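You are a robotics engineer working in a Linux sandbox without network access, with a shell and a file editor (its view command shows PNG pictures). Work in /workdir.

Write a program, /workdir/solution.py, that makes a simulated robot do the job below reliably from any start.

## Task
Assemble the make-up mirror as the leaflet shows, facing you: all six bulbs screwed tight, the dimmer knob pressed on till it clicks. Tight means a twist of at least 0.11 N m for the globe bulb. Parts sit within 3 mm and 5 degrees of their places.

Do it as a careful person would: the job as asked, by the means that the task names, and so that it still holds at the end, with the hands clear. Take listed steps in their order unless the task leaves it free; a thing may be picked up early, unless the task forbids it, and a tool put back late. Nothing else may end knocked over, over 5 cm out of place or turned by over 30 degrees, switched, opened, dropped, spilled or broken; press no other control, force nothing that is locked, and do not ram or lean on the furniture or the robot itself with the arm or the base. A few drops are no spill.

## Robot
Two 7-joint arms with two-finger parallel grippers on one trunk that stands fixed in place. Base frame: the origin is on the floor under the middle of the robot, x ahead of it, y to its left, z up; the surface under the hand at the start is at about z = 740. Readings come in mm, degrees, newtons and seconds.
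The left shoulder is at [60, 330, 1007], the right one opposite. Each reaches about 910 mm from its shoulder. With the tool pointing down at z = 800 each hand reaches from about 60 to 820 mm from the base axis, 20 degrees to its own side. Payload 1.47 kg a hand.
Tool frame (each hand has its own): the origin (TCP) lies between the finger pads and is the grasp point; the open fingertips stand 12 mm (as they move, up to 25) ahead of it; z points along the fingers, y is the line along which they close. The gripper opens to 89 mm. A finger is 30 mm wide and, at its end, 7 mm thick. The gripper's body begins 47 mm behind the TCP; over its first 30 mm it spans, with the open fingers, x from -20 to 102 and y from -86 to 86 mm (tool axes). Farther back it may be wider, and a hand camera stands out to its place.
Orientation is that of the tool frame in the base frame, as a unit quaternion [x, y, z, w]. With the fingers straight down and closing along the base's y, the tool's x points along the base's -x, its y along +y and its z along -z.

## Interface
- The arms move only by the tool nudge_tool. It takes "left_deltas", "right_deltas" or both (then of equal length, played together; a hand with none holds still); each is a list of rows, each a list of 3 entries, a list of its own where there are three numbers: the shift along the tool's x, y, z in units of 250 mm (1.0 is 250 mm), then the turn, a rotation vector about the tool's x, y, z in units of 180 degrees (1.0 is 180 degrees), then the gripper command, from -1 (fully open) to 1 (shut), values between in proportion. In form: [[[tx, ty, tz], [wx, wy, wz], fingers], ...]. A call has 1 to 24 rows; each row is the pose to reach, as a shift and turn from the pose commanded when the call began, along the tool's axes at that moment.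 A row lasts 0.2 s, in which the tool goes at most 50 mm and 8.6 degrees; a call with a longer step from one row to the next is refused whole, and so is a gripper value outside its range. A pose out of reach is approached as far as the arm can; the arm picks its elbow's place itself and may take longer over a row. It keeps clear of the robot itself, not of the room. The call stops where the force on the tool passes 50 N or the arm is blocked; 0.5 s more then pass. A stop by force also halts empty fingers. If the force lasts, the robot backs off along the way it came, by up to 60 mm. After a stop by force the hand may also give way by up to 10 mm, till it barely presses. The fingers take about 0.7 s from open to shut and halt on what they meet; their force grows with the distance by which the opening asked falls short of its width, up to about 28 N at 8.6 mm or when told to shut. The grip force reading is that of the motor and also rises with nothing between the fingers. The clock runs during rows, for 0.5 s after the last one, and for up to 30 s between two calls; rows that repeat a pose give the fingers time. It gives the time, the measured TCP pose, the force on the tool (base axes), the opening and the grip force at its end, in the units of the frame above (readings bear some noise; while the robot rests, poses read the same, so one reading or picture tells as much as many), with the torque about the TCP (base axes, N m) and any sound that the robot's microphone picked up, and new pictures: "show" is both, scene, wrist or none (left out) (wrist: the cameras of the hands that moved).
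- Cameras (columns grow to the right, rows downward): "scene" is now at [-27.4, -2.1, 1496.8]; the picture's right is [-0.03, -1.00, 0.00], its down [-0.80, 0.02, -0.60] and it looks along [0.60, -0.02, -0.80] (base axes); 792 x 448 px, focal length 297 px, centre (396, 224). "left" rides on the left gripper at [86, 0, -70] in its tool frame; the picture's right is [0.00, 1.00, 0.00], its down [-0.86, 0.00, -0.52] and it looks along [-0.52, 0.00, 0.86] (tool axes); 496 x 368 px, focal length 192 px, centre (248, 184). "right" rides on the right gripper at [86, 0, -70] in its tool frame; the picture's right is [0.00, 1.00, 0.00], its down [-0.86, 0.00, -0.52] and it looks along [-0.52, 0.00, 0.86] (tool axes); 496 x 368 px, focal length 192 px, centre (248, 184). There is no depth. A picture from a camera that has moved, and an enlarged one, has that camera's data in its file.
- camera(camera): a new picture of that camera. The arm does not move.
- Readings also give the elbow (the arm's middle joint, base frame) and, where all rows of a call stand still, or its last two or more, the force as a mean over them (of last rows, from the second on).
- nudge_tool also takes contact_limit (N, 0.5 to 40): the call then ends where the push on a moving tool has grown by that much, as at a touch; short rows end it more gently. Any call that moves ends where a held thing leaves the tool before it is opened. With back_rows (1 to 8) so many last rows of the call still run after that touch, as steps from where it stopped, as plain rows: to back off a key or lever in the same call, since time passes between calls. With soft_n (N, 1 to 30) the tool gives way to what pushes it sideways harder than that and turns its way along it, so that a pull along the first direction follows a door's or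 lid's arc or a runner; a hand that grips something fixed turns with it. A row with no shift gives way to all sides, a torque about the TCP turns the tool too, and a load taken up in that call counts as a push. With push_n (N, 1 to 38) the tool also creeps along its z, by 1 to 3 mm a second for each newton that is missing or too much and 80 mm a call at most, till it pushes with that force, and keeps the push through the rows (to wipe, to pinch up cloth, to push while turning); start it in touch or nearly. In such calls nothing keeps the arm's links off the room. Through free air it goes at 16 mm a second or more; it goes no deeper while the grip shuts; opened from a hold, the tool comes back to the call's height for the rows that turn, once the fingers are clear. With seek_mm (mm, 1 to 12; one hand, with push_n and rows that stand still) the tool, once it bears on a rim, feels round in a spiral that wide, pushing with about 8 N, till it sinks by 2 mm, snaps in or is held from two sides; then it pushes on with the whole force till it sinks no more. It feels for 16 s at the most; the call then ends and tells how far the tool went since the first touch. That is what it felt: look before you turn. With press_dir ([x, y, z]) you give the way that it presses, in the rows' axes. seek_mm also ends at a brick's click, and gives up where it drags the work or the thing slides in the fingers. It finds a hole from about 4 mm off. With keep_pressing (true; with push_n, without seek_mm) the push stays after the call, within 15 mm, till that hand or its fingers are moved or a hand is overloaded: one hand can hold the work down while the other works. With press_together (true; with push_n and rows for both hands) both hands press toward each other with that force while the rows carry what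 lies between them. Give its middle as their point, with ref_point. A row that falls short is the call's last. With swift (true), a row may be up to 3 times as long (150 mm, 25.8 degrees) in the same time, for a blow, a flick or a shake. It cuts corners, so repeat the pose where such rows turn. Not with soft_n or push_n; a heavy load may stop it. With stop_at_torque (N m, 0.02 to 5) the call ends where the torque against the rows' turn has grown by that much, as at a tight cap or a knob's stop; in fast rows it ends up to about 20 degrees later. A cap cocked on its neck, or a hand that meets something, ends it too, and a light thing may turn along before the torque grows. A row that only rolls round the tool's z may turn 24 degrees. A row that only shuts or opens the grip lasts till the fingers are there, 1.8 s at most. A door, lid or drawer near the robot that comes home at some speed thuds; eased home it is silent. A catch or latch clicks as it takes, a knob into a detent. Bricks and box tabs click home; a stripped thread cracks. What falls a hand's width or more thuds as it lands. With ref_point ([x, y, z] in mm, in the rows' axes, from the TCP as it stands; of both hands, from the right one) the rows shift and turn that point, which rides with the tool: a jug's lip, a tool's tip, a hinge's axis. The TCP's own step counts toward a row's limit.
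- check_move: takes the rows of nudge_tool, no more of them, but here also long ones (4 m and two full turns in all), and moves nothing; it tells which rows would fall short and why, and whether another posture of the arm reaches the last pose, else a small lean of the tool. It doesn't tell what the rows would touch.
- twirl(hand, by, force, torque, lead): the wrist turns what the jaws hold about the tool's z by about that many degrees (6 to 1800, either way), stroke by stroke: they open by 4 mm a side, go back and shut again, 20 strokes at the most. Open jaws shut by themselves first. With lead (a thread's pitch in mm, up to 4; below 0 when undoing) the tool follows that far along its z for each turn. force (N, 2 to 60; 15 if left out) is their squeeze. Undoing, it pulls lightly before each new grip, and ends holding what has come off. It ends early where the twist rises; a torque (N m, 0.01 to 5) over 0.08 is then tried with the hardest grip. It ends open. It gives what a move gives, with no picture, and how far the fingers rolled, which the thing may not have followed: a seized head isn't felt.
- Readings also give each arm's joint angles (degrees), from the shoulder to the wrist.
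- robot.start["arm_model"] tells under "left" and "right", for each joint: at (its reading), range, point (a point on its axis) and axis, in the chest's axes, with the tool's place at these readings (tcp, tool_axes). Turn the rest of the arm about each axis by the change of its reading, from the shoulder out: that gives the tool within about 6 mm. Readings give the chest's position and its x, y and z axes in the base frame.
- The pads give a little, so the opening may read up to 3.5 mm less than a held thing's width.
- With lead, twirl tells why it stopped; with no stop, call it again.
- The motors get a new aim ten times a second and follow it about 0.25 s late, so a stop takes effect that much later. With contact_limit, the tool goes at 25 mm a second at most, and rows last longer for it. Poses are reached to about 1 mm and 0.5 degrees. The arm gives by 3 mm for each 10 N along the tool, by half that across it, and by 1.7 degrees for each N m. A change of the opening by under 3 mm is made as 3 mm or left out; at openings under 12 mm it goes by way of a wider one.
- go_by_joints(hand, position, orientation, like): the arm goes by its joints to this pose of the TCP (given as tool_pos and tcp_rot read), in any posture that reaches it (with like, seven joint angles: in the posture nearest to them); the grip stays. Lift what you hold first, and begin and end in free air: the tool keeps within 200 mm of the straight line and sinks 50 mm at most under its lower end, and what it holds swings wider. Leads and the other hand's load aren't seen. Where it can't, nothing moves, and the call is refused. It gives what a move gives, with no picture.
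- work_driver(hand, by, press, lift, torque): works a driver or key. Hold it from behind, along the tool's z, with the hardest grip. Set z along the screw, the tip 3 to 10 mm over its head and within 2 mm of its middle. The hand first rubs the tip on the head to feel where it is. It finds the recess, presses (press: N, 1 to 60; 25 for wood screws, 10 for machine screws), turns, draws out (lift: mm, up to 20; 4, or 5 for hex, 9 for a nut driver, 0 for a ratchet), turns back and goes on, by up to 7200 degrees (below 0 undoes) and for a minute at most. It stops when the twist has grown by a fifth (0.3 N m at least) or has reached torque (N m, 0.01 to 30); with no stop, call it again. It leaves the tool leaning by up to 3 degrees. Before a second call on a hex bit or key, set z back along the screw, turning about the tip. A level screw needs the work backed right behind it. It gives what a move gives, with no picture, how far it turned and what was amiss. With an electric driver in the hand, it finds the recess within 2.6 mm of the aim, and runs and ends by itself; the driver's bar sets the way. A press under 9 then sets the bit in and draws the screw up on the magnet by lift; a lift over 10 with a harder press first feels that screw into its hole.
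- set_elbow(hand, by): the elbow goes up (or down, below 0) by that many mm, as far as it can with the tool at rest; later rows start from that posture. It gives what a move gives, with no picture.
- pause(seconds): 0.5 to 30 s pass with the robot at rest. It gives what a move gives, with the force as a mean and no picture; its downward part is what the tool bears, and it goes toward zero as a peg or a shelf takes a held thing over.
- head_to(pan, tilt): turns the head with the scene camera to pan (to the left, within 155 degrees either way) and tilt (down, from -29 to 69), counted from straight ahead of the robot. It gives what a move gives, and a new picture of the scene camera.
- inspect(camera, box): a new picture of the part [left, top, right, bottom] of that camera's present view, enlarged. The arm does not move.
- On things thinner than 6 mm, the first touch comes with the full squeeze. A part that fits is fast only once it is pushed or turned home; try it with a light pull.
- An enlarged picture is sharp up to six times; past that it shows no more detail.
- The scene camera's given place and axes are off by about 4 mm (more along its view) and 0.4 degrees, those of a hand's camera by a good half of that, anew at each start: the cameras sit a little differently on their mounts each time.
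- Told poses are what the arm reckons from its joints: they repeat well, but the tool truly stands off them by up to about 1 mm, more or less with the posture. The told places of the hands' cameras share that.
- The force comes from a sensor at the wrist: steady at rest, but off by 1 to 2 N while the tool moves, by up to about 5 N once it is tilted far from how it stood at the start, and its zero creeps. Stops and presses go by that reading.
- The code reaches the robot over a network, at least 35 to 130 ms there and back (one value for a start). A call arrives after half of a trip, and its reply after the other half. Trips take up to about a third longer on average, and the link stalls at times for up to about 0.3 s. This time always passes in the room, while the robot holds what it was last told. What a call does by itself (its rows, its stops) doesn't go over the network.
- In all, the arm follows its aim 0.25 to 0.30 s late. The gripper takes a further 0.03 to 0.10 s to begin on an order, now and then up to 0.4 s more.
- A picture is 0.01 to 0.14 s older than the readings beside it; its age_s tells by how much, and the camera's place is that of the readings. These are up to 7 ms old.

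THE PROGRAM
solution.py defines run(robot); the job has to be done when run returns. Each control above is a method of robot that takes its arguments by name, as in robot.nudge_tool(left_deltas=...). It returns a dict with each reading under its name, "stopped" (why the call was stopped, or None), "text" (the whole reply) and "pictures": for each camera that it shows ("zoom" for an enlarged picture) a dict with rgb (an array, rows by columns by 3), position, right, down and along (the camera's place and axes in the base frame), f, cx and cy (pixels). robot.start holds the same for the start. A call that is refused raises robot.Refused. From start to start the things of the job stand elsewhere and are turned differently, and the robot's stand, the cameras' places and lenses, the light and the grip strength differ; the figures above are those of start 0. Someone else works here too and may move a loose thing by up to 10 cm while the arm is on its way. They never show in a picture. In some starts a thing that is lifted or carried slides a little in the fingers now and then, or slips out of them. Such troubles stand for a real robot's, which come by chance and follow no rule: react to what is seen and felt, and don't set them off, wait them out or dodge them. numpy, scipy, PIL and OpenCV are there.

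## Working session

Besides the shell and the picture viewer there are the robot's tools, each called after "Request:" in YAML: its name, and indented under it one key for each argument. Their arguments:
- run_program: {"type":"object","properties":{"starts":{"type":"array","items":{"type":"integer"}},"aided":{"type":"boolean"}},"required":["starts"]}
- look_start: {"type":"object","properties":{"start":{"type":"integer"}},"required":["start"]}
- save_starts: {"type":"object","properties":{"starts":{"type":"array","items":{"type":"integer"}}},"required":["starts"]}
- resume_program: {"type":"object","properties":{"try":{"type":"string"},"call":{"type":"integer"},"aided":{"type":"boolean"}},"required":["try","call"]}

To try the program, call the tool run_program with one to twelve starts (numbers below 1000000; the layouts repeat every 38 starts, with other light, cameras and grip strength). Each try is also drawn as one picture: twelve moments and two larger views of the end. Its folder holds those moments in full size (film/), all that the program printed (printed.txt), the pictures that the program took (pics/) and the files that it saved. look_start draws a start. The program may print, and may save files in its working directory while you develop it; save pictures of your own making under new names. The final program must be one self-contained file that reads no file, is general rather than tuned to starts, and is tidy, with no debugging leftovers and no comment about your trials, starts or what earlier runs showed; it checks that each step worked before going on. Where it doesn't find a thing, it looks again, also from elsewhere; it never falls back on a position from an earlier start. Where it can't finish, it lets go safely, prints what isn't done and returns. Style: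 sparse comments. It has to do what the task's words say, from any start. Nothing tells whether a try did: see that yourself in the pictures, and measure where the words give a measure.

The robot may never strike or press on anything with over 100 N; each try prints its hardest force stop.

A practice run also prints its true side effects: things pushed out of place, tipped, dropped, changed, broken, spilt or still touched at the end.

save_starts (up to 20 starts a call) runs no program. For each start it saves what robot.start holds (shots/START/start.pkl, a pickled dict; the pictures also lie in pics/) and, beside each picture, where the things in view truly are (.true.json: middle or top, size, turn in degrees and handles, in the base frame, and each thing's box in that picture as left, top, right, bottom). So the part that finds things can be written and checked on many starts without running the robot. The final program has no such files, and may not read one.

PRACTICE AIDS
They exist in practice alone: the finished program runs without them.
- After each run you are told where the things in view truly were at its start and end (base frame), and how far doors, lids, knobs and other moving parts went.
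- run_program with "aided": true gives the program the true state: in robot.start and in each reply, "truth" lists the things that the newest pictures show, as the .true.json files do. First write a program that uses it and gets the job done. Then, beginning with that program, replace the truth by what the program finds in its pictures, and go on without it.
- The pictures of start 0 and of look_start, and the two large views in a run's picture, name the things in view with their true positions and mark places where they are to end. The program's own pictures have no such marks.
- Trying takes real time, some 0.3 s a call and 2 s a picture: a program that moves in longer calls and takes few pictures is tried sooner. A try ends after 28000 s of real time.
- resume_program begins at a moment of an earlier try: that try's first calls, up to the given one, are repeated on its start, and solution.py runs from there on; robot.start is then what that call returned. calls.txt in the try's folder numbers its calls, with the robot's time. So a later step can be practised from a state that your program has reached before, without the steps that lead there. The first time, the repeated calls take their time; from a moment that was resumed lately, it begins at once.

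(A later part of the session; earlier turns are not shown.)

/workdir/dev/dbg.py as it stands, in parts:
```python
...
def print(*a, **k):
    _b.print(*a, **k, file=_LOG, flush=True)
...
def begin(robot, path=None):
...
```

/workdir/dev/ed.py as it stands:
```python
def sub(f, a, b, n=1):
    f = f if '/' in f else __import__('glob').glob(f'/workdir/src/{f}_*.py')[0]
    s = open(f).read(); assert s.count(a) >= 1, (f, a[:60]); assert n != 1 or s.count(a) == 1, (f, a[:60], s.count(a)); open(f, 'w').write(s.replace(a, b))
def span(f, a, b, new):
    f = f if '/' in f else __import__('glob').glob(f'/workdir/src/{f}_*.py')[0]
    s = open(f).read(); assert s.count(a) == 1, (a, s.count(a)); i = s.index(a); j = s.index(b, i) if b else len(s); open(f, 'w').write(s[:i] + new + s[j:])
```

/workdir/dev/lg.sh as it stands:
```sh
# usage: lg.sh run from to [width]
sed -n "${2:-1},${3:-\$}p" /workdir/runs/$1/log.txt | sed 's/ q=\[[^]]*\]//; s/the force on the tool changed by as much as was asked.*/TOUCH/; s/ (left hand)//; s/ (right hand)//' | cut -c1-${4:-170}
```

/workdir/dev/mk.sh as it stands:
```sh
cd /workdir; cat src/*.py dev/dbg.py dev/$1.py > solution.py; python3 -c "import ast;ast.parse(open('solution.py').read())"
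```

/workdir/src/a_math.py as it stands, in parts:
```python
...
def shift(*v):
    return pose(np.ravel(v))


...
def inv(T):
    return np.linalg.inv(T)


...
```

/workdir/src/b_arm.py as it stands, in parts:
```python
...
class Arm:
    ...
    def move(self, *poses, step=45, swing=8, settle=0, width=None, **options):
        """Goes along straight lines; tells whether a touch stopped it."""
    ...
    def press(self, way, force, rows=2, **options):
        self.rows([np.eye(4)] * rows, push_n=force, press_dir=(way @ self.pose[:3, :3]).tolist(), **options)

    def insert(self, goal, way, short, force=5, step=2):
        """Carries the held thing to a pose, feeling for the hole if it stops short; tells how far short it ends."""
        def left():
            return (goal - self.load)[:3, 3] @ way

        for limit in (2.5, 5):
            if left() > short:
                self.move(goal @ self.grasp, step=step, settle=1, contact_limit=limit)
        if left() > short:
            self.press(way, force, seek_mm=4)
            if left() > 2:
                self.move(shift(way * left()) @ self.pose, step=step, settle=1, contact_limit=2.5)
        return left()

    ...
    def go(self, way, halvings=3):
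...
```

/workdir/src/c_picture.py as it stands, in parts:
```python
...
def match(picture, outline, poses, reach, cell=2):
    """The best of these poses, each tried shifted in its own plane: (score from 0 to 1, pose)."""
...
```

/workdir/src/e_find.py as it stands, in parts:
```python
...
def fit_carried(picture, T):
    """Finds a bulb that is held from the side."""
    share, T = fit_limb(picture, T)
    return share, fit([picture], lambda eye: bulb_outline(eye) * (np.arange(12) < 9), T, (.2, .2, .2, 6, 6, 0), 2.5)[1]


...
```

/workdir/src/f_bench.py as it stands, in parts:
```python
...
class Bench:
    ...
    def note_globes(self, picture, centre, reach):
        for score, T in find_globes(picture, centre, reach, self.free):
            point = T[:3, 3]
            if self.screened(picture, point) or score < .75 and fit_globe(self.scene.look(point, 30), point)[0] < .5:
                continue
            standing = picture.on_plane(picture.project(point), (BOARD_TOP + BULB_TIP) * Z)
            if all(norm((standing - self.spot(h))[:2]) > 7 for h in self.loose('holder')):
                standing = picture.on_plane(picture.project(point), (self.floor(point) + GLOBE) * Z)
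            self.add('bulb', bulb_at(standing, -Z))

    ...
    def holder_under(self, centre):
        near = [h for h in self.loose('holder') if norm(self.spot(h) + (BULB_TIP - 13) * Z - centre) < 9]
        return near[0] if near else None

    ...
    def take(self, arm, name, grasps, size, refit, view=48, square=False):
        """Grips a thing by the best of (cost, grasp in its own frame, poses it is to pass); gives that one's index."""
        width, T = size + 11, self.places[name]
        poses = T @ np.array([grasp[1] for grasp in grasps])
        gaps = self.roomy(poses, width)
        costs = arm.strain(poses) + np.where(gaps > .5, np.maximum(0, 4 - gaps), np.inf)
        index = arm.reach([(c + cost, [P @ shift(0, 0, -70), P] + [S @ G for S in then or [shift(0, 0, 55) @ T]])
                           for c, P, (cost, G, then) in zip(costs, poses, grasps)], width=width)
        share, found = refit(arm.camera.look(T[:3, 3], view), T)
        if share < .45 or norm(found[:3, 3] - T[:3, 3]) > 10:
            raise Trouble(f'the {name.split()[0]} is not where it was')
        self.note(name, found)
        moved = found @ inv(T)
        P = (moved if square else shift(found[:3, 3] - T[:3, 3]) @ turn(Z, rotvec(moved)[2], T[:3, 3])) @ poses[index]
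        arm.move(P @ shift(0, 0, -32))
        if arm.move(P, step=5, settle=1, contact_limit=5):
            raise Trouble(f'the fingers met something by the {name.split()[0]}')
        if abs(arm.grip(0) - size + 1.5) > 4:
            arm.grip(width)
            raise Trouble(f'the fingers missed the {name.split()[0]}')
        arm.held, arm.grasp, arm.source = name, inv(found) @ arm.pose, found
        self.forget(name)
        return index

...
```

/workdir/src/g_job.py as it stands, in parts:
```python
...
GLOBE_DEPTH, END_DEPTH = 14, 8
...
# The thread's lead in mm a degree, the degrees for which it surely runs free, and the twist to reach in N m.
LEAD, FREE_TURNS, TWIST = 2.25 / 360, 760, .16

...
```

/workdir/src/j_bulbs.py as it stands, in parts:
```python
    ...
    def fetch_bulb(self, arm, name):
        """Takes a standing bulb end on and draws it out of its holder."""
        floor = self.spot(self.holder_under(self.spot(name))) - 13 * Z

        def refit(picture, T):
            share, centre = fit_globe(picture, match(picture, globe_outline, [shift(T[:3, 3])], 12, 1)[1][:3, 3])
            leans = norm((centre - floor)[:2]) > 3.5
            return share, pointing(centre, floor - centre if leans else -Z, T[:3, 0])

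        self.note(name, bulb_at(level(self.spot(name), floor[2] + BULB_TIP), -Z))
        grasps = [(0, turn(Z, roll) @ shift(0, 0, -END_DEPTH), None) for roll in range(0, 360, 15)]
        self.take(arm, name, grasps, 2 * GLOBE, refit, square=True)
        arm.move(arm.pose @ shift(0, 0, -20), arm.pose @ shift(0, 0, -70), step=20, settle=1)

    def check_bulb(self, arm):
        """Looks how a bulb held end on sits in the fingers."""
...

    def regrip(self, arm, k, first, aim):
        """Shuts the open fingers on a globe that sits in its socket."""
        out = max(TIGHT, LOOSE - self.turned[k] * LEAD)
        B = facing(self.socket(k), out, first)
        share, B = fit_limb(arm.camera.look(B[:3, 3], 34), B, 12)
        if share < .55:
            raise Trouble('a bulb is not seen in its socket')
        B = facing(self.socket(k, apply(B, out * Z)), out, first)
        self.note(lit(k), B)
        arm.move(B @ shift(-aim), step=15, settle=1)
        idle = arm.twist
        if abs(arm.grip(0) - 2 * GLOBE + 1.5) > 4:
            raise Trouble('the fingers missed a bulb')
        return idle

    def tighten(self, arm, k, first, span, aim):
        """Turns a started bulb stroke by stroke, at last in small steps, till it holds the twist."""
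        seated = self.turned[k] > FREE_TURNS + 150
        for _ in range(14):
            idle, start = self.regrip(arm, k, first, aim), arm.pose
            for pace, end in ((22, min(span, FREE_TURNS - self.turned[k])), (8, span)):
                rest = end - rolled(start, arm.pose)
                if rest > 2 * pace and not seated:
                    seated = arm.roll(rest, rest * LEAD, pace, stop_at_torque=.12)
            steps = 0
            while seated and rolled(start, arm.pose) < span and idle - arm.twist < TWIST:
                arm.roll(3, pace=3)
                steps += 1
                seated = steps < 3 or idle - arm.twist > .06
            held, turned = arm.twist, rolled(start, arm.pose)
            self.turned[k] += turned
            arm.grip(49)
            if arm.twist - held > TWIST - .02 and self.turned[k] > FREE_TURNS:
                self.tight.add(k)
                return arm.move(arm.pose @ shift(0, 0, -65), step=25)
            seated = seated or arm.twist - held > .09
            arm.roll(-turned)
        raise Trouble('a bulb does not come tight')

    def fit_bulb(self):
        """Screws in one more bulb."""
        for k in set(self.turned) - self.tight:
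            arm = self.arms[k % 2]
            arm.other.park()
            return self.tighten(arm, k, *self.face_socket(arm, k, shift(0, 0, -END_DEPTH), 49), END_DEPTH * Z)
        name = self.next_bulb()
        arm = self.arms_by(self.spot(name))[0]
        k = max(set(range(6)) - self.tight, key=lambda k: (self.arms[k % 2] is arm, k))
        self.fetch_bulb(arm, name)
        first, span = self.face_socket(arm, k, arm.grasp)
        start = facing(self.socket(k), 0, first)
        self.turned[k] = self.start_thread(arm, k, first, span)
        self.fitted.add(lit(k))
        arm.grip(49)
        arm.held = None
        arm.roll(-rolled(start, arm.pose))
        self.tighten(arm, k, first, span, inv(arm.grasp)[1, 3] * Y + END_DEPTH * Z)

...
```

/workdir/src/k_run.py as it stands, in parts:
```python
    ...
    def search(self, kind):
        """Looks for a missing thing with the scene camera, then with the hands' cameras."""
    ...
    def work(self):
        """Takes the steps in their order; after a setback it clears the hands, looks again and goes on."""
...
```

```bash
cd /workdir; grep "^#353\|^#368" runs/028_start0/log.txt | cut -c1-420; sh dev/lg.sh 028_start0 2 62 130 | grep -v "go_b"; sh dev/lg.sh 028_start0 67 141 150 | grep -A5 "contact_limit=2.5"
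```

```text
#353 t=585.5 nudg2 R push_n=5 seek_mm=4 p=[468.6 -192.7 794.7] F=[-0.2 -0.2 3.6] T=[-0.11 -0.02 -0.05] op=39.5 q=[49 26 -2 137 -84 70 156] the right tool went since the first touch: [-0.7, 2.7, -0.2]
#368 t=615.4 nudg15 R  p=[549.6 -52.5 943.9] F=[0.4 0.0 0.0] T=[-0.11 0.04 -0.06] op=39.2 q=[120 73 -85 129 -123 15 -175] right hand out of reach, approached as far as the arm can: row 11 (row 11: the arm would meet the robot's body; short by 2.0 mm and 6.0 degrees)
>> fit_bulb
>> take right bulb 28
#206 t=337.3 nudg9 R  p=[479.3 -202.5 868.4] F=[0.2 0.0 0.4] T=[0.01 0.02 0.01] op=50.7 
#208 t=338.5 nudg1 R  p=[480.4 -205.2 830.0] F=[-0.1 0.0 0.1] T=[0.00 -0.02 0.01] op=50.7 
#209 t=340.7 nudg8 R contact_limit=5 p=[480.4 -206.3 797.9] F=[0.5 0.3 0.1] T=[-0.04 0.08 0.01] op=50.7 
#210 t=341.8 nudg1 R  p=[480.4 -206.3 798.0] F=[0.4 0.5 0.3] T=[-0.05 0.07 0.01] op=39.2 
   grasp [-0.7 -0.5 8.1] axis [-0.00 -0.00 1.00] tool [0.00 -0.00 -1.00]
#211 t=343.4 nudg5 R  p=[480.4 -205.9 868.1] F=[0.0 0.1 -0.2] T=[-0.01 0.01 0.01] op=39.2 
   face_socket: (np.int64(225), 165)
   see_socket: 5 [611.8 -52.9 855.0] z [-1.000 -0.001 0.014] vs seat [-0.6 1.3 -2.3]
   check_bulb: grasp [-1.85 1.43 8.84] axis [0.003 -0.016 1.000]
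#216 t=352.8 nudg4 R  p=[559.9 -53.1 853.9] F=[-0.1 -0.3 -0.4] T=[-0.11 -0.04 -0.02] op=39.2 
#217 t=354.5 nudg6 R contact_limit=4 p=[565.2 -52.7 852.6] F=[0.8 0.6 -0.7] T=[-0.09 0.01 -0.05] op=39.2 stopped in row 6: TOUCH
   standing_out: 37.8
#219 t=359.8 nudg22 R stop_at_torque=0.12 p=[566.6 -52.0 858.2] F=[2.2 0.3 -1.6] T=[-0.10 -0.15 -0.06] op=39.2 
   standing_out: 36.7
#221 t=361.4 nudg3 R contact_limit=4 p=[565.4 -51.8 857.0] F=[0.5 -0.5 -0.9] T=[-0.10 -0.04 -0.08] op=39.2 stopped in row 3: TOUCH
   start_thread: 165.1225411129749
#222 t=362.4 nudg1 R  p=[565.4 -51.7 857.1] F=[0.2 -0.1 0.0] T=[-0.11 0.00 -0.05] op=48.4 
#223 t=365.0 nudg9 R  p=[565.1 -51.8 857.8] F=[0.1 -0.6 0.1] T=[-0.10 0.02 0.03] op=48.4 
#225 t=366.3 nudg2 R  p=[566.8 -52.9 851.5] F=[0.0 -0.4 0.2] T=[-0.11 0.04 -0.01] op=48.4 
#226 t=367.5 nudg1 R  p=[566.7 -52.6 851.9] F=[-0.2 0.4 0.8] T=[-0.11 0.02 0.00] op=38.4 
   regrip: idle -0.110 turned 165 at [574.0 -51.7 853.3]
#227 t=370.1 nudg9 R stop_at_torque=0.12 p=[567.1 -54.0 854.7] F=[-4.1 -3.8 7.0] T=[-0.13 -0.04 0.18] op=38.4 
#228 t=371.6 nudg1 R  p=[567.1 -53.9 854.9] F=[0.3 -0.3 0.4] T=[-0.11 0.06 -0.02] op=49.3 
#229 t=374.0 nudg9 R  p=[568.6 -52.7 852.0] F=[0.0 0.1 0.1] T=[-0.10 0.02 -0.07] op=49.3 
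#231 t=375.3 nudg2 R  p=[567.5 -52.4 853.1] F=[0.2 -0.5 -0.2] T=[-0.10 -0.03 0.01] op=49.3 
#232 t=376.9 nudg1 R  p=[567.5 -52.3 853.2] F=[0.3 -0.2 0.1] T=[-0.08 0.00 -0.03] op=39.2 
   regrip: idle -0.100 turned 331 at [575.8 -51.3 854.3]
#233 t=379.3 nudg9 R stop_at_torque=0.12 p=[568.7 -52.9 854.5] F=[-1.4 -1.5 2.9] T=[-0.13 -0.16 0.08] op=39.2 
#234 t=380.4 nudg1 R  p=[568.6 -52.5 853.6] F=[0.4 -0.2 0.0] T=[-0.11 0.00 -0.04] op=48.4 
#235 t=382.8 nudg9 R  p=[569.3 -52.7 853.0] F=[0.4 -0.5 0.2] T=[-0.10 0.03 0.01] op=48.4 
#237 t=384.1 nudg2 R  p=[569.2 -52.7 852.8] F=[0.5 -0.3 0.3] T=[-0.10 0.05 -0.01] op=48.4 
#238 t=385.7 nudg1 R  p=[569.0 -52.6 853.2] F=[0.3 -0.1 0.4] T=[-0.10 0.01 -0.04] op=39.2 
   regrip: idle -0.100 turned 496 at [576.8 -51.4 853.6]
#239 t=388.1 nudg9 R stop_at_torque=0.12 p=[569.7 -52.3 854.5] F=[-1.3 -1.0 3.7] T=[-0.11 -0.22 0.06] op=39.2 
#240 t=389.6 nudg1 R  p=[569.4 -52.2 854.3] F=[0.4 0.0 0.2] T=[-0.10 0.03 -0.06] op=48.4 
#241 t=392.0 nudg9 R  p=[570.3 -52.5 852.7] F=[0.3 0.1 0.1] T=[-0.10 0.02 -0.08] op=48.4 
#243 t=393.3 nudg2 R  p=[570.3 -52.7 852.5] F=[0.3 -0.1 0.2] T=[-0.10 0.03 -0.05] op=48.4 
#244 t=394.9 nudg1 R  p=[570.3 -52.1 853.0] F=[0.5 0.6 0.4] T=[-0.12 0.03 -0.06] op=38.4 
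   regrip: idle -0.099 turned 661 at [577.5 -51.3 853.7]
#245 t=396.7 nudg6 R stop_at_torque=0.12 p=[570.5 -53.1 853.9] F=[0.1 -1.3 3.2] T=[-0.11 -0.16 -0.05] op=38.4 
#246 t=399.4 nudg10 R stop_at_torque=0.12 p=[571.1 -53.4 854.1] F=[-0.9 -1.4 4.6] T=[-0.12 -0.10 -0.11] op=38.4 
#247 t=400.9 nudg1 R  p=[570.8 -53.1 854.1] F=[0.1 0.2 0.6] T=[-0.10 0.09 -0.08] op=49.3 
#248 t=403.3 nudg9 R  p=[571.0 -52.7 852.6] F=[0.1 0.2 -0.1] T=[-0.11 0.00 -0.09] op=49.3 
#250 t=404.6 nudg2 R  p=[571.1 -52.7 852.8] F=[0.2 -0.2 -0.4] T=[-0.11 -0.06 -0.03] op=49.3 
#251 t=406.1 nudg1 R  p=[571.0 -52.1 853.2] F=[0.4 -0.1 -0.2] T=[-0.12 -0.04 -0.02] op=39.2 
   regrip: idle -0.109 turned 826 at [578.7 -51.2 853.9]
#252 t=411.2 nudg22 R stop_at_torque=0.12 p=[571.5 -52.5 854.1] F=[-2.4 -1.8 4.8] T=[-0.11 -0.06 0.12] op=39.2 
#253 t=412.7 nudg1 R  p=[571.5 -52.6 854.1] F=[0.2 0.1 0.0] T=[-0.10 0.00 -0.07] op=48.4 
#254 t=415.1 nudg9 R  p=[572.1 -52.3 852.5] F=[0.7 0.4 0.2] T=[-0.10 0.03 -0.11] op=48.4 
#256 t=416.4 nudg2 R  p=[572.5 -52.6 853.3] F=[0.2 0.0 -0.2] T=[-0.10 -0.02 -0.06] op=48.4 
#257 t=418.0 nudg1 R  p=[572.5 -52.4 853.5] F=[0.3 0.2 -0.2] T=[-0.11 -0.02 -0.08] op=39.2 
   regrip: idle -0.100 turned 992 at [579.9 -51.0 853.8]
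#258 t=420.9 nudg22 R stop_at_torque=0.12 p=[573.0 -52.8 853.8] F=[0.8 0.9 1.5] T=[-0.02 -0.11 0.00] op=39.2 stopped in row 12: th
#259 t=422.7 nudg2 R  p=[573.0 -52.8 853.6] F=[-0.2 -1.8 0.7] T=[-0.26 0.03 -0.08] op=39.2 
#260 t=423.8 nudg1 R  p=[573.0 -52.7 853.6] F=[0.3 -0.3 0.3] T=[-0.10 0.05 -0.01] op=48.4 
#261 t=425.0 nudg3 R  p=[508.0 -52.8 853.3] F=[0.1 -0.5 -0.2] T=[-0.10 -0.02 0.02] op=48.4 
   tighten: turned 1072
#277 t=449.4 nudg10 L contact_limit=2.5 p=[531.3 262.4 807.1] F=[0.5 -0.7 0.4] T=[-0.01 0.08 0.10] op=38.9 stopped in row 6: TOUCH
#278 t=451.6 nudg7 L contact_limit=5 p=[530.9 262.0 797.0] F=[1.1 -0.1 1.2] T=[0.02 0.07 0.11] op=38.9 stopped in row 7: TOUCH
#279 t=452.6 nudg1 L  p=[530.8 262.0 796.9] F=[0.9 -0.6 0.2] T=[-0.01 0.07 0.10] op=51.2 
#280 t=453.9 nudg3 L  p=[484.8 238.5 836.5] F=[1.0 -0.8 -0.1] T=[0.04 0.04 0.13] op=51.2 
>> stand_bulb left bulb 24
>> take left bulb 24
--
#294 t=476.0 nudg10 L contact_limit=2.5 p=[475.1 277.0 807.9] F=[0.3 -1.6 1.0] T=[0.03 0.07 0.09] op=39.5 stopped in row 3: TOUCH
#295 t=477.2 nudg9 L contact_limit=5 p=[474.8 277.0 807.9] F=[0.6 -1.3 1.4] T=[0.06 0.11 0.03] op=39.5 stopped in row 3: TOUCH
#296 t=483.6 nudg2 L push_n=5 seek_mm=4 p=[471.9 279.5 795.4] F=[-0.1 -1.3 1.9] T=[0.12 0.14 0.06] op=39.5 the left tool went since the first touch: [
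#297 t=484.8 nudg3 L contact_limit=2.5 p=[471.9 279.5 795.4] F=[0.6 -1.4 1.3] T=[0.06 0.08 0.04] op=39.5 stopped in row 3: TOUCH
#298 t=485.9 nudg1 L  p=[471.8 279.5 795.4] F=[0.6 -1.6 0.9] T=[0.06 0.10 0.03] op=50.7 
#299 t=487.1 nudg3 L  p=[438.5 332.1 813.1] F=[0.6 -1.6 1.0] T=[0.07 0.11 0.03] op=50.7 
>> look_round left
#300 t=489.2 go_b L  p=[351.6 286.7 905.7] F=[-0.5 -0.3 0.5] T=[0.04 -0.06 0.04] op=50.7 
    bulb 24 at [480.5 265.6 778.1] err [0.5 -2.4 0.1] yaw 3.4/102.0 tilt 0.0/0 (#302)
--
#314 t=507.2 nudg10 L contact_limit=2.5 p=[603.5 283.0 807.1] F=[-1.1 -0.8 0.6] T=[0.03 0.02 0.08] op=39.2 stopped in row 5: TOUCH
#315 t=508.4 nudg8 L contact_limit=5 p=[603.4 283.0 807.1] F=[-1.1 -0.9 0.7] T=[0.05 0.00 0.10] op=39.2 stopped in row 3: TOUCH
#316 t=512.2 nudg2 L push_n=5 seek_mm=4 p=[603.1 283.7 795.7] F=[-1.0 -1.1 2.1] T=[0.08 0.00 0.06] op=39.2 the left tool went since the first touch: [
#317 t=513.3 nudg1 L  p=[603.1 283.7 795.7] F=[-0.6 -1.2 0.5] T=[0.04 -0.01 0.07] op=50.4 
#318 t=514.5 nudg3 L  p=[612.6 343.0 818.0] F=[-0.8 -1.3 0.8] T=[0.08 -0.02 0.09] op=50.4 
#319 t=517.9 go_b L  p=[315.9 366.6 1102.8] F=[0.2 -0.3 0.6] T=[0.01 0.04 0.01] op=50.4 
```

```bash
cd /workdir; python3 - <<'EOF'
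exec(open('/workdir/dev/ed.py').read())
span('b', "        for limit in (2.5, 5):", "        return left()", '''        self.move(goal @ self.grasp, step=step, settle=1, contact_limit=2.5)
        for seek in (False, True):
            if seek and left() > short:
                self.press(way, force, seek_mm=4)
            before = np.inf
            while short < left() < before - 1.5:
                before = left()
                self.press(way, force, 4)
''')
sub('j', "arm.pose @ shift(0, 0, -70), step=20, settle=1)\n", "arm.pose @ shift(0, 0, -70), step=20, settle=1)\n        self.check_bulb(arm)\n")
sub('j', "def regrip(self, arm, k, first, aim):", "def regrip(self, arm, k, first):")
sub('j', "B @ shift(-aim)", "B @ shift(0, 0, -END_DEPTH)")
sub('j', "def tighten(self, arm, k, first, span, aim):", "def tighten(self, arm, k, first, span):")
sub('j', "self.regrip(arm, k, first, aim)", "self.regrip(arm, k, first)")
sub('j', "-END_DEPTH), 49), END_DEPTH * Z)", "-END_DEPTH), 49))")
sub('j', "span, inv(arm.grasp)[1, 3] * Y + END_DEPTH * Z)", "span)")
sub('g', "760, .16", "760, .19")
sub('f', "Z - centre) < 9]", "Z - centre) < 13]")
sub('f', "[:2]) > 7 for h", "[:2]) > 12 for h")
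sub('f', "T[:3, 3]) > 10:", "T[:3, 3]) > 14:")
EOF
cat > dev/e16.py <<'EOF'
def run(robot):
    go(begin(robot))
EOF
sh dev/mk.sh e16
```

```text
(no output)
```

Request:
run_program:
  starts: [1,2,6,11]
  aided: true

```text
start 1: the program ran to its end; ended at 990 s after 679 calls; force stops 0; side effects: none; picture: runs/029_start1/film.png
truly, at the start (base frame, mm): mirror foot middle [663.0, -140.0, 767.0], turned -100.0 degrees; mirror frame middle [418.0, -119.0, 789.0], turned 6.0 degrees; ring dish middle [587.0, 183.0, 761.0], turned -92.0 degrees; dimmer knob middle [463.0, -446.0, 757.0], turned -100.0 degrees; globe bulb middle [481.0, 162.0, 764.0], turned 23.0 degrees; globe bulb middle [596.0, 86.0, 769.0], turned 93.0 degrees; globe bulb middle [665.0, 191.0, 764.0], turned -71.0 degrees; globe bulb middle [413.0, -366.0, 761.0], turned 119.0 degrees; globe bulb middle [492.0, -366.0, 767.0], turned 146.0 degrees; globe bulb middle [622.0, -347.0, 764.0], turned 70.0 degrees; grey bulb board middle [556.0, 155.0, 750.0], turned -92.0 degrees; frame rest middle [418.0, -123.0, 756.0], turned -84.0 degrees; black bulb board middle [531.0, -401.0, 750.0], turned -95.0 degrees
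truly, at the end (base frame, mm): mirror foot middle [590.0, -72.0, 767.0], turned -90.0 degrees; mirror frame middle [609.0, -72.0, 913.0], turned -90.0 degrees; ring dish middle [572.0, -12.0, 773.0], turned -82.0 degrees; dimmer knob middle [568.0, -138.0, 770.0], turned -94.0 degrees; globe bulb middle [576.0, 2.0, 853.0], turned -131.0 degrees; globe bulb middle [576.0, -371.0, 778.0], turned -28.0 degrees; globe bulb middle [599.0, 126.0, 778.0], turned -26.0 degrees; globe bulb middle [576.0, -146.0, 853.0], turned 91.0 degrees; globe bulb middle [493.0, -366.0, 767.0], turned 147.0 degrees; globe bulb middle [574.0, 2.0, 943.0], turned 90.0 degrees; black bulb board middle [532.0, -401.0, 750.0], turned -95.0 degrees; frame rest middle [418.0, -123.0, 756.0], turned -84.0 degrees; pyjama shorts middle [706.0, -616.0, 774.0], its own corners (two of the hem, then the upper outer ends) [[716.0, -571.0, 741.0], [587.0, -580.0, 741.0], [588.0, -684.0, 745.0], [736.0, -710.0, 742.0]], the middle of its top edge [630.0, -637.0, 741.0], 18% lying open
setbacks 7 fitted 7 tight 3 cpu 129

start 2: the program ran to its end; ended at 911 s after 592 calls; force stops 0; side effects: none; picture: runs/029_start2/film.png
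truly, at the start (base frame, mm): mirror foot middle [641.0, -9.0, 767.0], turned 14.0 degrees; mirror frame middle [368.0, 46.0, 789.0], turned 5.0 degrees; ring dish middle [535.0, 335.0, 761.0], turned -90.0 degrees; dimmer knob middle [538.0, -272.0, 757.0], turned -145.0 degrees; globe bulb middle [465.0, 342.0, 764.0], turned 78.0 degrees; globe bulb middle [559.0, 470.0, 759.0], turned -52.0 degrees; globe bulb middle [583.0, 318.0, 764.0], turned 148.0 degrees; globe bulb middle [434.0, -280.0, 765.0], turned -130.0 degrees; globe bulb middle [492.0, -192.0, 778.0], turned -88.0 degrees; globe bulb middle [587.0, -205.0, 764.0], turned 102.0 degrees; frame rest middle [369.0, 42.0, 756.0], turned -85.0 degrees; black bulb board middle [508.0, -221.0, 750.0], turned -88.0 degrees; grey bulb board middle [505.0, 305.0, 750.0], turned -90.0 degrees
truly, at the end (base frame, mm): mirror foot middle [545.0, 21.0, 767.0], turned -90.0 degrees; mirror frame middle [564.0, 21.0, 913.0], turned -90.0 degrees; ring dish middle [528.0, 81.0, 773.0], turned -120.0 degrees; dimmer knob middle [523.0, -45.0, 770.0], turned -91.0 degrees; globe bulb middle [529.0, 95.0, 943.0], turned 89.0 degrees; globe bulb middle [531.0, 95.0, 853.0], turned 50.0 degrees; globe bulb middle [526.0, 95.0, 1033.0], turned -81.0 degrees; globe bulb middle [529.0, -53.0, 943.0], turned -92.0 degrees; globe bulb middle [531.0, -53.0, 853.0], turned 91.0 degrees; globe bulb middle [526.0, -53.0, 1033.0], turned 89.0 degrees; grey bulb board middle [505.0, 304.0, 750.0], turned -90.0 degrees; black bulb board middle [508.0, -222.0, 750.0], turned -88.0 degrees
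setbacks 3 fitted 10 tight 6 cpu 115

start 6: the program ran to its end; ended at 178 s after 117 calls; force stops 0; side effects: none; picture: runs/029_start6/film.png
truly, at the start (base frame, mm): mirror foot middle [575.0, 88.0, 767.0], turned 145.0 degrees; mirror frame middle [339.0, 95.0, 789.0], turned -3.0 degrees; ring dish middle [382.0, 394.0, 761.0], turned 175.0 degrees; dimmer knob middle [439.0, -187.0, 757.0], turned 27.0 degrees; globe bulb middle [531.0, 313.0, 768.0], turned 58.0 degrees; globe bulb middle [414.0, 299.0, 764.0], turned -169.0 degrees; globe bulb middle [513.0, 360.0, 764.0], turned -76.0 degrees; globe bulb middle [510.0, -264.0, 764.0], turned -56.0 degrees; globe bulb middle [418.0, -221.0, 764.0], turned 60.0 degrees; globe bulb middle [524.0, -183.0, 764.0], turned -5.0 degrees; grey bulb board middle [455.0, 355.0, 750.0], turned -90.0 degrees; bulb mirror leaflet middle [710.0, 449.0, 873.0], turned -88.0 degrees; black bulb board middle [445.0, -188.0, 750.0], turned -93.0 degrees; frame rest middle [338.0, 91.0, 756.0], turned -93.0 degrees
truly, at the end (base frame, mm): mirror foot middle [511.0, 76.0, 767.0], turned -90.0 degrees; mirror frame middle [339.0, 95.0, 789.0], turned -3.0 degrees; ring dish middle [382.0, 394.0, 761.0], turned 175.0 degrees; dimmer knob middle [439.0, -187.0, 757.0], turned 27.0 degrees; globe bulb middle [531.0, 313.0, 768.0], turned 58.0 degrees; globe bulb middle [414.0, 299.0, 764.0], turned -169.0 degrees; globe bulb middle [513.0, 360.0, 764.0], turned -76.0 degrees; globe bulb middle [510.0, -264.0, 764.0], turned -56.0 degrees; globe bulb middle [418.0, -221.0, 764.0], turned 60.0 degrees; globe bulb middle [524.0, -183.0, 764.0], turned -5.0 degrees; grey bulb board middle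 [455.0, 355.0, 750.0], turned -90.0 degrees; black bulb board middle [445.0, -188.0, 750.0], turned -93.0 degrees; pyjama shorts middle [606.0, -416.0, 774.0], its own corners (two of the hem, then the upper outer ends) [[616.0, -371.0, 741.0], [487.0, -380.0, 741.0], [488.0, -484.0, 745.0], [636.0, -510.0, 742.0]], the middle of its top edge [530.0, -437.0, 741.0], 18% lying open; frame rest middle [338.0, 91.0, 756.0], turned -93.0 degrees
setbacks 6 fitted 1 tight 0 cpu 71

start 11: the program ran to its end; ended at 145 s after 118 calls; force stops 0; side effects: none; picture: runs/029_start11/film.png
truly, at the start (base frame, mm): mirror foot middle [778.0, -124.0, 767.0], turned 3.0 degrees; mirror frame middle [553.0, -131.0, 789.0], turned 1.0 degrees; ring dish middle [673.0, 203.0, 761.0], turned -161.0 degrees; dimmer knob middle [663.0, -442.0, 757.0], turned 86.0 degrees; globe bulb middle [604.0, 89.0, 765.0], turned 50.0 degrees; globe bulb middle [686.0, 92.0, 767.0], turned -42.0 degrees; globe bulb middle [586.0, 181.0, 764.0], turned 45.0 degrees; globe bulb middle [751.0, -458.0, 764.0], turned 33.0 degrees; globe bulb middle [610.0, -422.0, 764.0], turned 22.0 degrees; globe bulb middle [667.0, -250.0, 756.0], turned -46.0 degrees; right wardrobe door middle [643.0, 992.0, 1129.0], slid to 0.0 (shut 0.0, open 735.0)
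truly, at the end (base frame, mm): mirror foot middle [741.0, -93.0, 767.0], turned -74.0 degrees; mirror frame middle [553.0, -131.0, 789.0], turned 1.0 degrees; ring dish middle [673.0, 203.0, 761.0], turned -161.0 degrees; dimmer knob middle [663.0, -442.0, 757.0], turned 86.0 degrees; globe bulb middle [604.0, 89.0, 765.0], turned 50.0 degrees; globe bulb middle [686.0, 92.0, 767.0], turned -42.0 degrees; globe bulb middle [586.0, 181.0, 764.0], turned 45.0 degrees; globe bulb middle [751.0, -458.0, 764.0], turned 33.0 degrees; globe bulb middle [610.0, -422.0, 764.0], turned 22.0 degrees; globe bulb middle [667.0, -250.0, 756.0], turned -46.0 degrees
truly, parts that move: right wardrobe door slides from 0 (shut) to 735 (open) mm: 0 at the start, 0 to 0 on the way, 0 at the end
setbacks 6 fitted 0 tight 0 cpu 48
```

```bash
cd /workdir; cat > dev/sm.py <<'EOF'
import sys, re, glob
for pat in sys.argv[1:]:
  for d in sorted(glob.glob(f'/workdir/runs/{pat}*')):
    out, call, t = [], 0, 0
    for i, l in enumerate(open(d + '/log.txt'), 1):
        m = re.match(r'#(\d+) t=([\d.]+)', l)
        if m:
            call, t = int(m[1]), float(m[2])
            if 'seek_mm' in l: out.append('seek' + ('' if 'stopped' in l else '-LONG') + f'@{i}')
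            if 'heard' in l: out.append(re.search(r'heard[^|\n]*', l)[0] + f'@{i}')
            F = [abs(float(x)) for x in re.search(r'F=\[([^\]]*)', l)[1].split()]
            if max(F) > 12 and 'push_n' not in l and max(F[:2]) > 9: out.append(f'F{max(F):.0f}@{i}')
        elif l.startswith('>> ') and l.split()[1] in ('turn_foot', 'fit_knob', 'press_knob', 'fit_dish', 'fit_frame', 'lay_frame', 'fit_bulb', 'stand_bulb', 'search', 'set_down'):
            out.append(l.split()[1].replace('fit_', '').replace('stand_bulb', 'sb').replace('turn_', '') + f'@{i}')
        elif l.startswith(('Setback', 'Not done', 'The mirror', 'Traceback')) or 'Error' in l: out.append(f'\n   L{i} #{call} t={t:.0f} {l.strip()[:150]}\n     ')
    print(d.split('/')[-1], ' '.join(out), '\n')
EOF
python3 dev/sm.py 029
```

```text
029_start1 foot@41 knob@59 heard: snap@85 dish@89 frame@117 sb@119 sb@142 sb@148 sb@170 sb@173 seek@192 sb@195 sb@216 seek@235 sb@241 sb@264 sb@286 sb@308 sb@330 sb@353 sb@376 sb@398 sb@420 sb@442 sb@464 sb@486 sb@508 bulb@562 bulb@631 bulb@684 
   L688 #532 t=792 Setback: the left arm finds no way there.
      bulb@700 bulb@769 
   L771 #605 t=892 Setback: the right arm finds no way back.
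      bulb@781 sb@786 sb@810 
   L824 #641 t=939 Setback: the left arm finds no way there.
      set_down@826 bulb@840 sb@844 seek@865 
   L871 #675 t=984 Setback: the left arm finds no way there.
      
   L877 #676 t=990 Setback: the left arm finds no way back.
      
   L882 #676 t=990 Setback: the left arm finds no way back.
      
   L887 #676 t=990 Setback: the left arm finds no way back.
      
   L889 #676 t=990 Setback: the left arm finds no way back.
      
   L891 #676 t=990 Not done: 3 of the bulbs are not tight.
      

029_start11 foot@42 
   L94 #77 t=114 Setback: the left arm finds no way there.
      foot@110 
   L114 #79 t=117 Setback: the left arm finds no way there.
      foot@129 
   L133 #79 t=117 Setback: the left arm finds no way there.
      foot@148 
   L152 #79 t=117 Setback: the left arm finds no way there.
      foot@167 
   L171 #79 t=117 Setback: the left arm finds no way there.
      foot@186 
   L190 #79 t=117 Setback: the left arm finds no way there.
      
   L193 #79 t=117 Not done: the foot is not in place; the knob is not in place; the dish is not in place; the frame is not in place; 6 of the bulbs are not tight.
      

029_start2 foot@41 knob@59 heard: snap@86 dish@90 frame@119 sb@121 sb@144 
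   L150 #112 t=163 Setback: the bulb is not where it was.
      frame@162 sb@167 sb@190 sb@212 bulb@268 bulb@342 bulb@393 
   L397 #319 t=488 Setback: the left arm finds no way there.
      bulb@407 
   L423 #337 t=513 Setback: the right arm finds no way there.
      set_down@426 bulb@439 bulb@511 bulb@564 bulb@618 sb@624 
   L700 #580 t=909 The mirror is assembled and all six bulbs are tight.
      

029_start6 foot@41 knob@60 
   L72 #49 t=84 Setback: the knob is not where it was.
      knob@87 
   L98 #63 t=101 Setback: the knob is not where it was.
      knob@113 
   L124 #76 t=119 Setback: the knob is not where it was.
      knob@139 
   L150 #89 t=137 Setback: the knob is not where it was.
      knob@165 
   L176 #102 t=156 Setback: the knob is not where it was.
      knob@191 
   L202 #115 t=176 Setback: the knob is not where it was.
      
   L206 #117 t=178 Not done: the knob is not in place; the dish is not in place; the frame is not in place; 6 of the bulbs are not tight.
      
```

```bash
cd /workdir; sh dev/lg.sh 029_start6 41 72 170; ls runs/029_start6/pics | sed -n 40,70p | tr '\n' ' '; ls runs/029_start6
```

```text
>> turn_foot
>> take left foot
#27 t=48.0 go_b L  p=[558.7 63.9 860.5] F=[0.0 0.1 0.3] T=[-0.02 0.01 0.01] op=88.8 
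#28 t=49.6 nudg2 L  p=[558.5 64.7 860.8] F=[0.3 -0.1 0.1] T=[0.01 0.05 0.00] op=44.4 
#30 t=50.7 nudg1 L  p=[558.7 63.6 820.5] F=[0.0 0.0 0.3] T=[-0.01 0.00 0.01] op=44.4 
#31 t=52.9 nudg8 L contact_limit=5 p=[558.9 63.8 789.5] F=[0.1 0.2 0.0] T=[-0.03 0.03 0.00] op=44.4 
#32 t=53.9 nudg1 L  p=[558.9 63.7 790.4] F=[-0.4 0.3 0.3] T=[-0.04 0.00 0.04] op=34.0 
   grasp [-0.1 -28.6 52.0] axis [0.00 -0.00 -1.00] tool [0.00 0.00 -1.00]
#33 t=55.1 nudg3 L  p=[558.5 63.7 795.5] F=[-0.7 0.0 -11.4] T=[-0.22 0.13 0.02] op=34.0 
#34 t=60.5 nudg24 L  p=[582.3 81.6 803.3] F=[-0.1 0.1 -10.6] T=[-0.02 -0.28 0.00] op=34.0 
#35 t=61.9 nudg4 L  p=[539.8 77.6 799.9] F=[-0.1 0.3 -10.9] T=[-0.03 -0.29 0.00] op=34.0 
#36 t=62.9 nudg1 L  p=[539.9 76.8 798.6] F=[-0.1 -0.1 -10.8] T=[0.01 -0.28 0.00] op=34.0 
#37 t=64.5 nudg5 L  p=[539.2 77.3 791.2] F=[0.4 0.8 -9.4] T=[-0.10 -0.16 -0.03] op=34.0 
#38 t=65.5 nudg1 L  p=[539.4 77.2 792.0] F=[0.3 0.1 0.3] T=[-0.01 0.05 0.00] op=47.6 
#39 t=66.7 nudg3 L  p=[539.0 76.3 857.2] F=[0.0 -0.2 0.2] T=[0.03 0.00 0.00] op=47.6 
>> look_at_foot left
#40 t=69.3 nudg7 L  p=[493.0 43.9 883.5] F=[0.9 -0.5 -0.4] T=[0.08 0.09 0.12] op=47.6 
    foot at [509.9 76.3 766.9] err [-1.1 0.3 -0.1] yaw -90.2/-90.0 tilt 0.0/0 (#41)
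== saved c41 at call 41
>> fit_knob
#42 t=72.5 go_b L  p=[315.3 365.6 1103.0] F=[0.1 0.1 0.4] T=[-0.02 0.02 0.00] op=47.6 
>> look_round right
#43 t=75.9 go_b R  p=[411.3 -163.4 911.4] F=[0.3 0.2 0.3] T=[-0.01 0.05 -0.02] op=88.8 
    knob at [438.2 -188.1 757.0] err [-0.8 -1.1 -0.0] yaw -0.0/27.0 tilt 0.0/0 (#47)
    bulb 24 at [509.5 -263.9 764.3] err [-0.5 0.1 0.3] yaw -142.9/-56.0 tilt 68.8/69 (#47)
    bulb 23 at [417.2 -221.2 764.7] err [-0.8 -0.2 0.7] yaw -122.5/60.0 tilt 69.2/69 (#47)
    bulb 26 at [523.5 -185.1 764.6] err [-0.5 -2.1 0.6] yaw -14.7/-5.0 tilt 70.1/69 (#47)
>> take right knob
#49 t=83.5 nudg15 R  p=[406.1 -223.4 842.6] F=[-0.3 -0.1 -0.1] T=[0.03 -0.04 -0.01] op=37.2 
!! take: the knob is not where it was
!! fit_knob: the knob is not where it was
Setback: the knob is not where it was.
035_zoom.png 050_zoom.json 050_zoom.png 054_zoom.json 054_zoom.png 055_zoom.json 055_zoom.png 056_zoom.json 056_zoom.png 057_zoom.json 057_zoom.png 059_zoom.json 059_zoom.png 062_zoom.json 062_zoom.png 064_zoom.json 064_zoom.png 065_zoom.json 065_zoom.png 066_zoom.json 066_zoom.png 067_zoom.json 067_zoom.png 068_zoom.json 068_zoom.png 071_zoom.json 071_zoom.png 072_zoom.json 072_zoom.png 073_zoom.json 073_zoom.png calls.txt
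film
film.png
log.txt
pics
printed.txt
solution.py
state_c108.pkl
state_c26.pkl
state_c41.pkl
state_c56.pkl
state_c69.pkl
state_c82.pkl
state_c95.pkl
```

```bash
cd /workdir; sh dev/lg.sh 029_start11 42 114 170
```

```text
>> turn_foot
>> take right foot
#37 t=52.4 go_b R  p=[727.9 -97.9 849.3] F=[-0.1 -0.7 0.0] T=[0.10 -0.05 0.08] op=88.7 
#38 t=53.4 nudg2 R  p=[727.0 -98.3 848.4] F=[0.1 -0.8 0.1] T=[0.09 -0.02 0.08] op=44.1 
#40 t=54.6 nudg1 R  p=[750.6 -97.3 817.4] F=[0.3 -1.0 0.1] T=[0.12 0.01 0.10] op=44.1 
#41 t=56.9 nudg8 R contact_limit=5 p=[768.0 -94.7 792.1] F=[-0.2 -0.8 -0.1] T=[0.11 -0.06 0.09] op=44.1 
#42 t=58.5 nudg1 R  p=[767.8 -95.7 791.7] F=[-1.5 -3.1 1.2] T=[0.04 0.48 0.08] op=34.0 
   grasp [-24.7 28.6 47.3] axis [0.59 0.01 -0.81] tool [0.59 0.02 -0.81]
#43 t=59.7 nudg3 R  p=[767.4 -94.4 796.4] F=[-0.2 -0.6 -10.8] T=[0.35 0.04 0.06] op=34.0 
#44 t=62.5 nudg6 R  p=[777.7 -64.5 805.8] F=[-0.1 -0.5 -11.0] T=[0.36 -0.10 0.04] op=34.0 
#45 t=63.4 nudg1 R  p=[777.4 -64.4 800.1] F=[-0.6 -0.5 -10.9] T=[0.40 -0.16 0.13] op=34.0 
#46 t=65.4 nudg6 R  p=[776.7 -64.2 792.2] F=[-0.5 -0.5 -9.5] T=[0.28 -0.39 -0.01] op=34.0 
#47 t=67.2 nudg1 R  p=[776.1 -65.4 791.4] F=[-0.1 -0.6 0.0] T=[0.09 -0.04 0.06] op=47.7 
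#48 t=69.3 nudg3 R  p=[741.9 -48.3 845.1] F=[-0.2 -0.4 -0.2] T=[0.06 -0.06 0.04] op=47.7 
>> look_at_foot right
#49 t=70.8 nudg3 R  p=[735.3 -86.3 885.2] F=[-0.1 -0.6 0.0] T=[0.08 -0.05 0.05] op=47.7 
    foot at [771.9 -94.6 766.9] err [-0.1 -0.6 -0.1] yaw -25.4/-25.0 tilt 0.0/0 (#50)
#51 t=73.7 go_b R  p=[315.9 -366.5 1102.4] F=[0.4 -0.3 -0.1] T=[0.06 0.06 0.00] op=47.7 
>> take left foot
#52 t=77.1 go_b L  p=[731.3 -43.8 840.7] F=[-0.5 0.2 -0.1] T=[-0.04 -0.06 0.02] op=88.7 
#53 t=78.2 nudg2 L  p=[729.4 -42.3 839.3] F=[-0.2 0.2 -0.1] T=[-0.05 -0.03 0.01] op=44.1 
#55 t=79.9 nudg1 L  p=[757.2 -56.3 814.2] F=[-0.6 0.5 -0.1] T=[-0.08 -0.05 -0.01] op=44.1 
#56 t=83.0 nudg8 L contact_limit=5 p=[776.3 -64.7 790.6] F=[-0.2 0.0 0.0] T=[-0.01 -0.01 0.02] op=44.1 
#57 t=84.5 nudg1 L  p=[776.4 -64.6 790.7] F=[-0.2 0.4 0.1] T=[-0.05 -0.06 -0.01] op=34.0 
   grasp [-30.8 29.4 43.2] axis [0.72 0.00 -0.70] tool [0.65 -0.31 -0.70]
#58 t=85.8 nudg3 L  p=[775.8 -64.6 794.1] F=[-0.8 0.3 -10.4] T=[0.25 -0.10 0.01] op=34.0 
#59 t=88.8 nudg7 L  p=[780.9 -71.4 804.8] F=[-0.6 0.3 -11.4] T=[0.13 -0.24 0.02] op=34.0 
#60 t=89.7 nudg1 L  p=[782.0 -70.2 799.4] F=[-0.4 0.5 -11.0] T=[0.15 -0.24 0.03] op=34.0 
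#61 t=91.6 nudg6 L  p=[781.3 -70.2 791.9] F=[-0.4 0.4 -8.8] T=[0.26 0.01 -0.01] op=34.0 
#62 t=93.7 nudg1 L  p=[781.0 -70.6 789.9] F=[-0.4 0.2 -0.4] T=[-0.07 -0.05 0.03] op=47.7 
#63 t=95.1 nudg3 L  p=[756.1 -30.3 835.0] F=[-0.3 0.4 0.0] T=[-0.07 -0.01 0.02] op=47.7 
>> look_at_foot left
#64 t=96.6 nudg3 L  p=[716.9 -45.4 871.0] F=[-0.6 0.5 -0.2] T=[-0.09 -0.08 0.03] op=47.7 
    foot at [763.1 -93.5 766.9] err [1.1 -0.5 -0.1] yaw -57.8/-58.0 tilt 0.0/0 (#65)
>> take left foot
#66 t=98.4 nudg3 L  p=[755.1 -28.2 839.9] F=[-0.3 0.1 -0.4] T=[-0.06 -0.04 0.03] op=44.8 
#68 t=100.2 nudg1 L  p=[769.8 -52.4 814.1] F=[-0.2 0.1 0.0] T=[-0.02 0.00 0.03] op=44.8 
#69 t=102.4 nudg8 L contact_limit=5 p=[781.5 -70.9 791.4] F=[-0.2 0.1 -0.3] T=[-0.04 -0.01 0.03] op=44.8 
#70 t=104.8 nudg1 L  p=[781.7 -70.9 791.8] F=[1.9 -0.7 0.9] T=[0.02 -0.04 -0.16] op=34.0 
   grasp [-31.7 29.5 43.4] axis [0.72 -0.01 -0.70] tool [0.39 -0.60 -0.70]
#71 t=106.0 nudg3 L  p=[779.9 -71.4 793.4] F=[-0.4 -0.2 -11.0] T=[0.19 -0.23 0.04] op=34.0 
#72 t=107.5 nudg4 L  p=[768.0 -77.0 807.3] F=[-0.7 0.3 -11.2] T=[0.05 -0.30 0.06] op=34.0 
#73 t=108.3 nudg1 L  p=[767.0 -78.0 799.5] F=[0.1 -0.1 -10.8] T=[0.14 -0.23 -0.01] op=34.0 
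#74 t=110.0 nudg5 L  p=[767.4 -77.7 791.9] F=[0.2 0.0 -8.1] T=[0.33 0.05 0.01] op=34.0 
#75 t=111.1 nudg1 L  p=[767.6 -77.4 792.3] F=[-0.3 0.4 -0.2] T=[-0.07 -0.02 0.03] op=47.7 
#76 t=112.5 nudg3 L  p=[754.5 -32.6 837.2] F=[-0.6 0.2 0.0] T=[-0.04 -0.05 0.07] op=47.7 
>> look_at_foot left
#77 t=114.1 nudg3 L  p=[697.3 -44.7 871.4] F=[-0.3 0.9 -0.3] T=[-0.12 -0.05 -0.01] op=47.7 
    foot at [742.8 -93.0 767.0] err [1.8 0.0 -0.0] yaw -74.3/-74.0 tilt 0.0/0 (#78)
>> take left foot
!! take: the left arm finds no way there
!! turn_foot: the left arm finds no way there
Setback: the left arm finds no way there.
>> clear_hand left
>> clear_hand right
>> survey
#79 t=117.1 go_b L  p=[315.4 366.1 1102.1] F=[0.1 0.3 0.4] T=[-0.06 0.01 0.00] op=47.7 
    frame at [553.3 -131.6 789.0] err [0.3 -0.6 -0.0] yaw 0.9/1.0 tilt 0.0/0 (#87)
    knob at [664.2 -442.6 757.0] err [1.2 -0.6 0.0] yaw 0.0/86.0 tilt 0.0/0 (#87)
    dish at [672.2 201.5 761.0] err [-0.8 -1.5 0.0] yaw -0.0/-161.0 tilt 0.0/0 (#87)
    foot at [741.5 -93.3 766.9] err [0.5 -0.3 -0.1] yaw -74.3/-74.0 tilt 0.0/0 (#87)
    bulb 37 at [743.2 -449.9 757.3] err [-7.8 8.1 -6.7] yaw -26.6/33.0 tilt 0.0/71 (#87)
    bulb 38 at [599.9 -422.0 757.3] err [-10.1 -0.0 -6.7] yaw -26.6/22.0 tilt 0.0/69 (#87)
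    bulb 39 at [676.3 89.7 757.3] err [-9.7 -2.3 -9.7] yaw -26.6/-42.0 tilt 0.0/85 (#87)
    bulb 40 at [593.9 93.6 757.3] err [-10.1 4.6 -7.7] yaw -26.6/50.0 tilt 0.0/74 (#87)
    bulb 41 at [582.0 169.2 757.3] err [-4.0 -11.8 -6.7] yaw -26.6/45.0 tilt 0.0/69 (#87)
    bulb 42 at [669.1 -239.5 749.3] err [2.1 10.5 -6.7] yaw -26.6/-46.0 tilt 0.0/69 (#87)
== saved c87 at call 87
>> turn_foot
>> take left foot
!! take: the left arm finds no way there
!! turn_foot: the left arm finds no way there
Setback: the left arm finds no way there.
```

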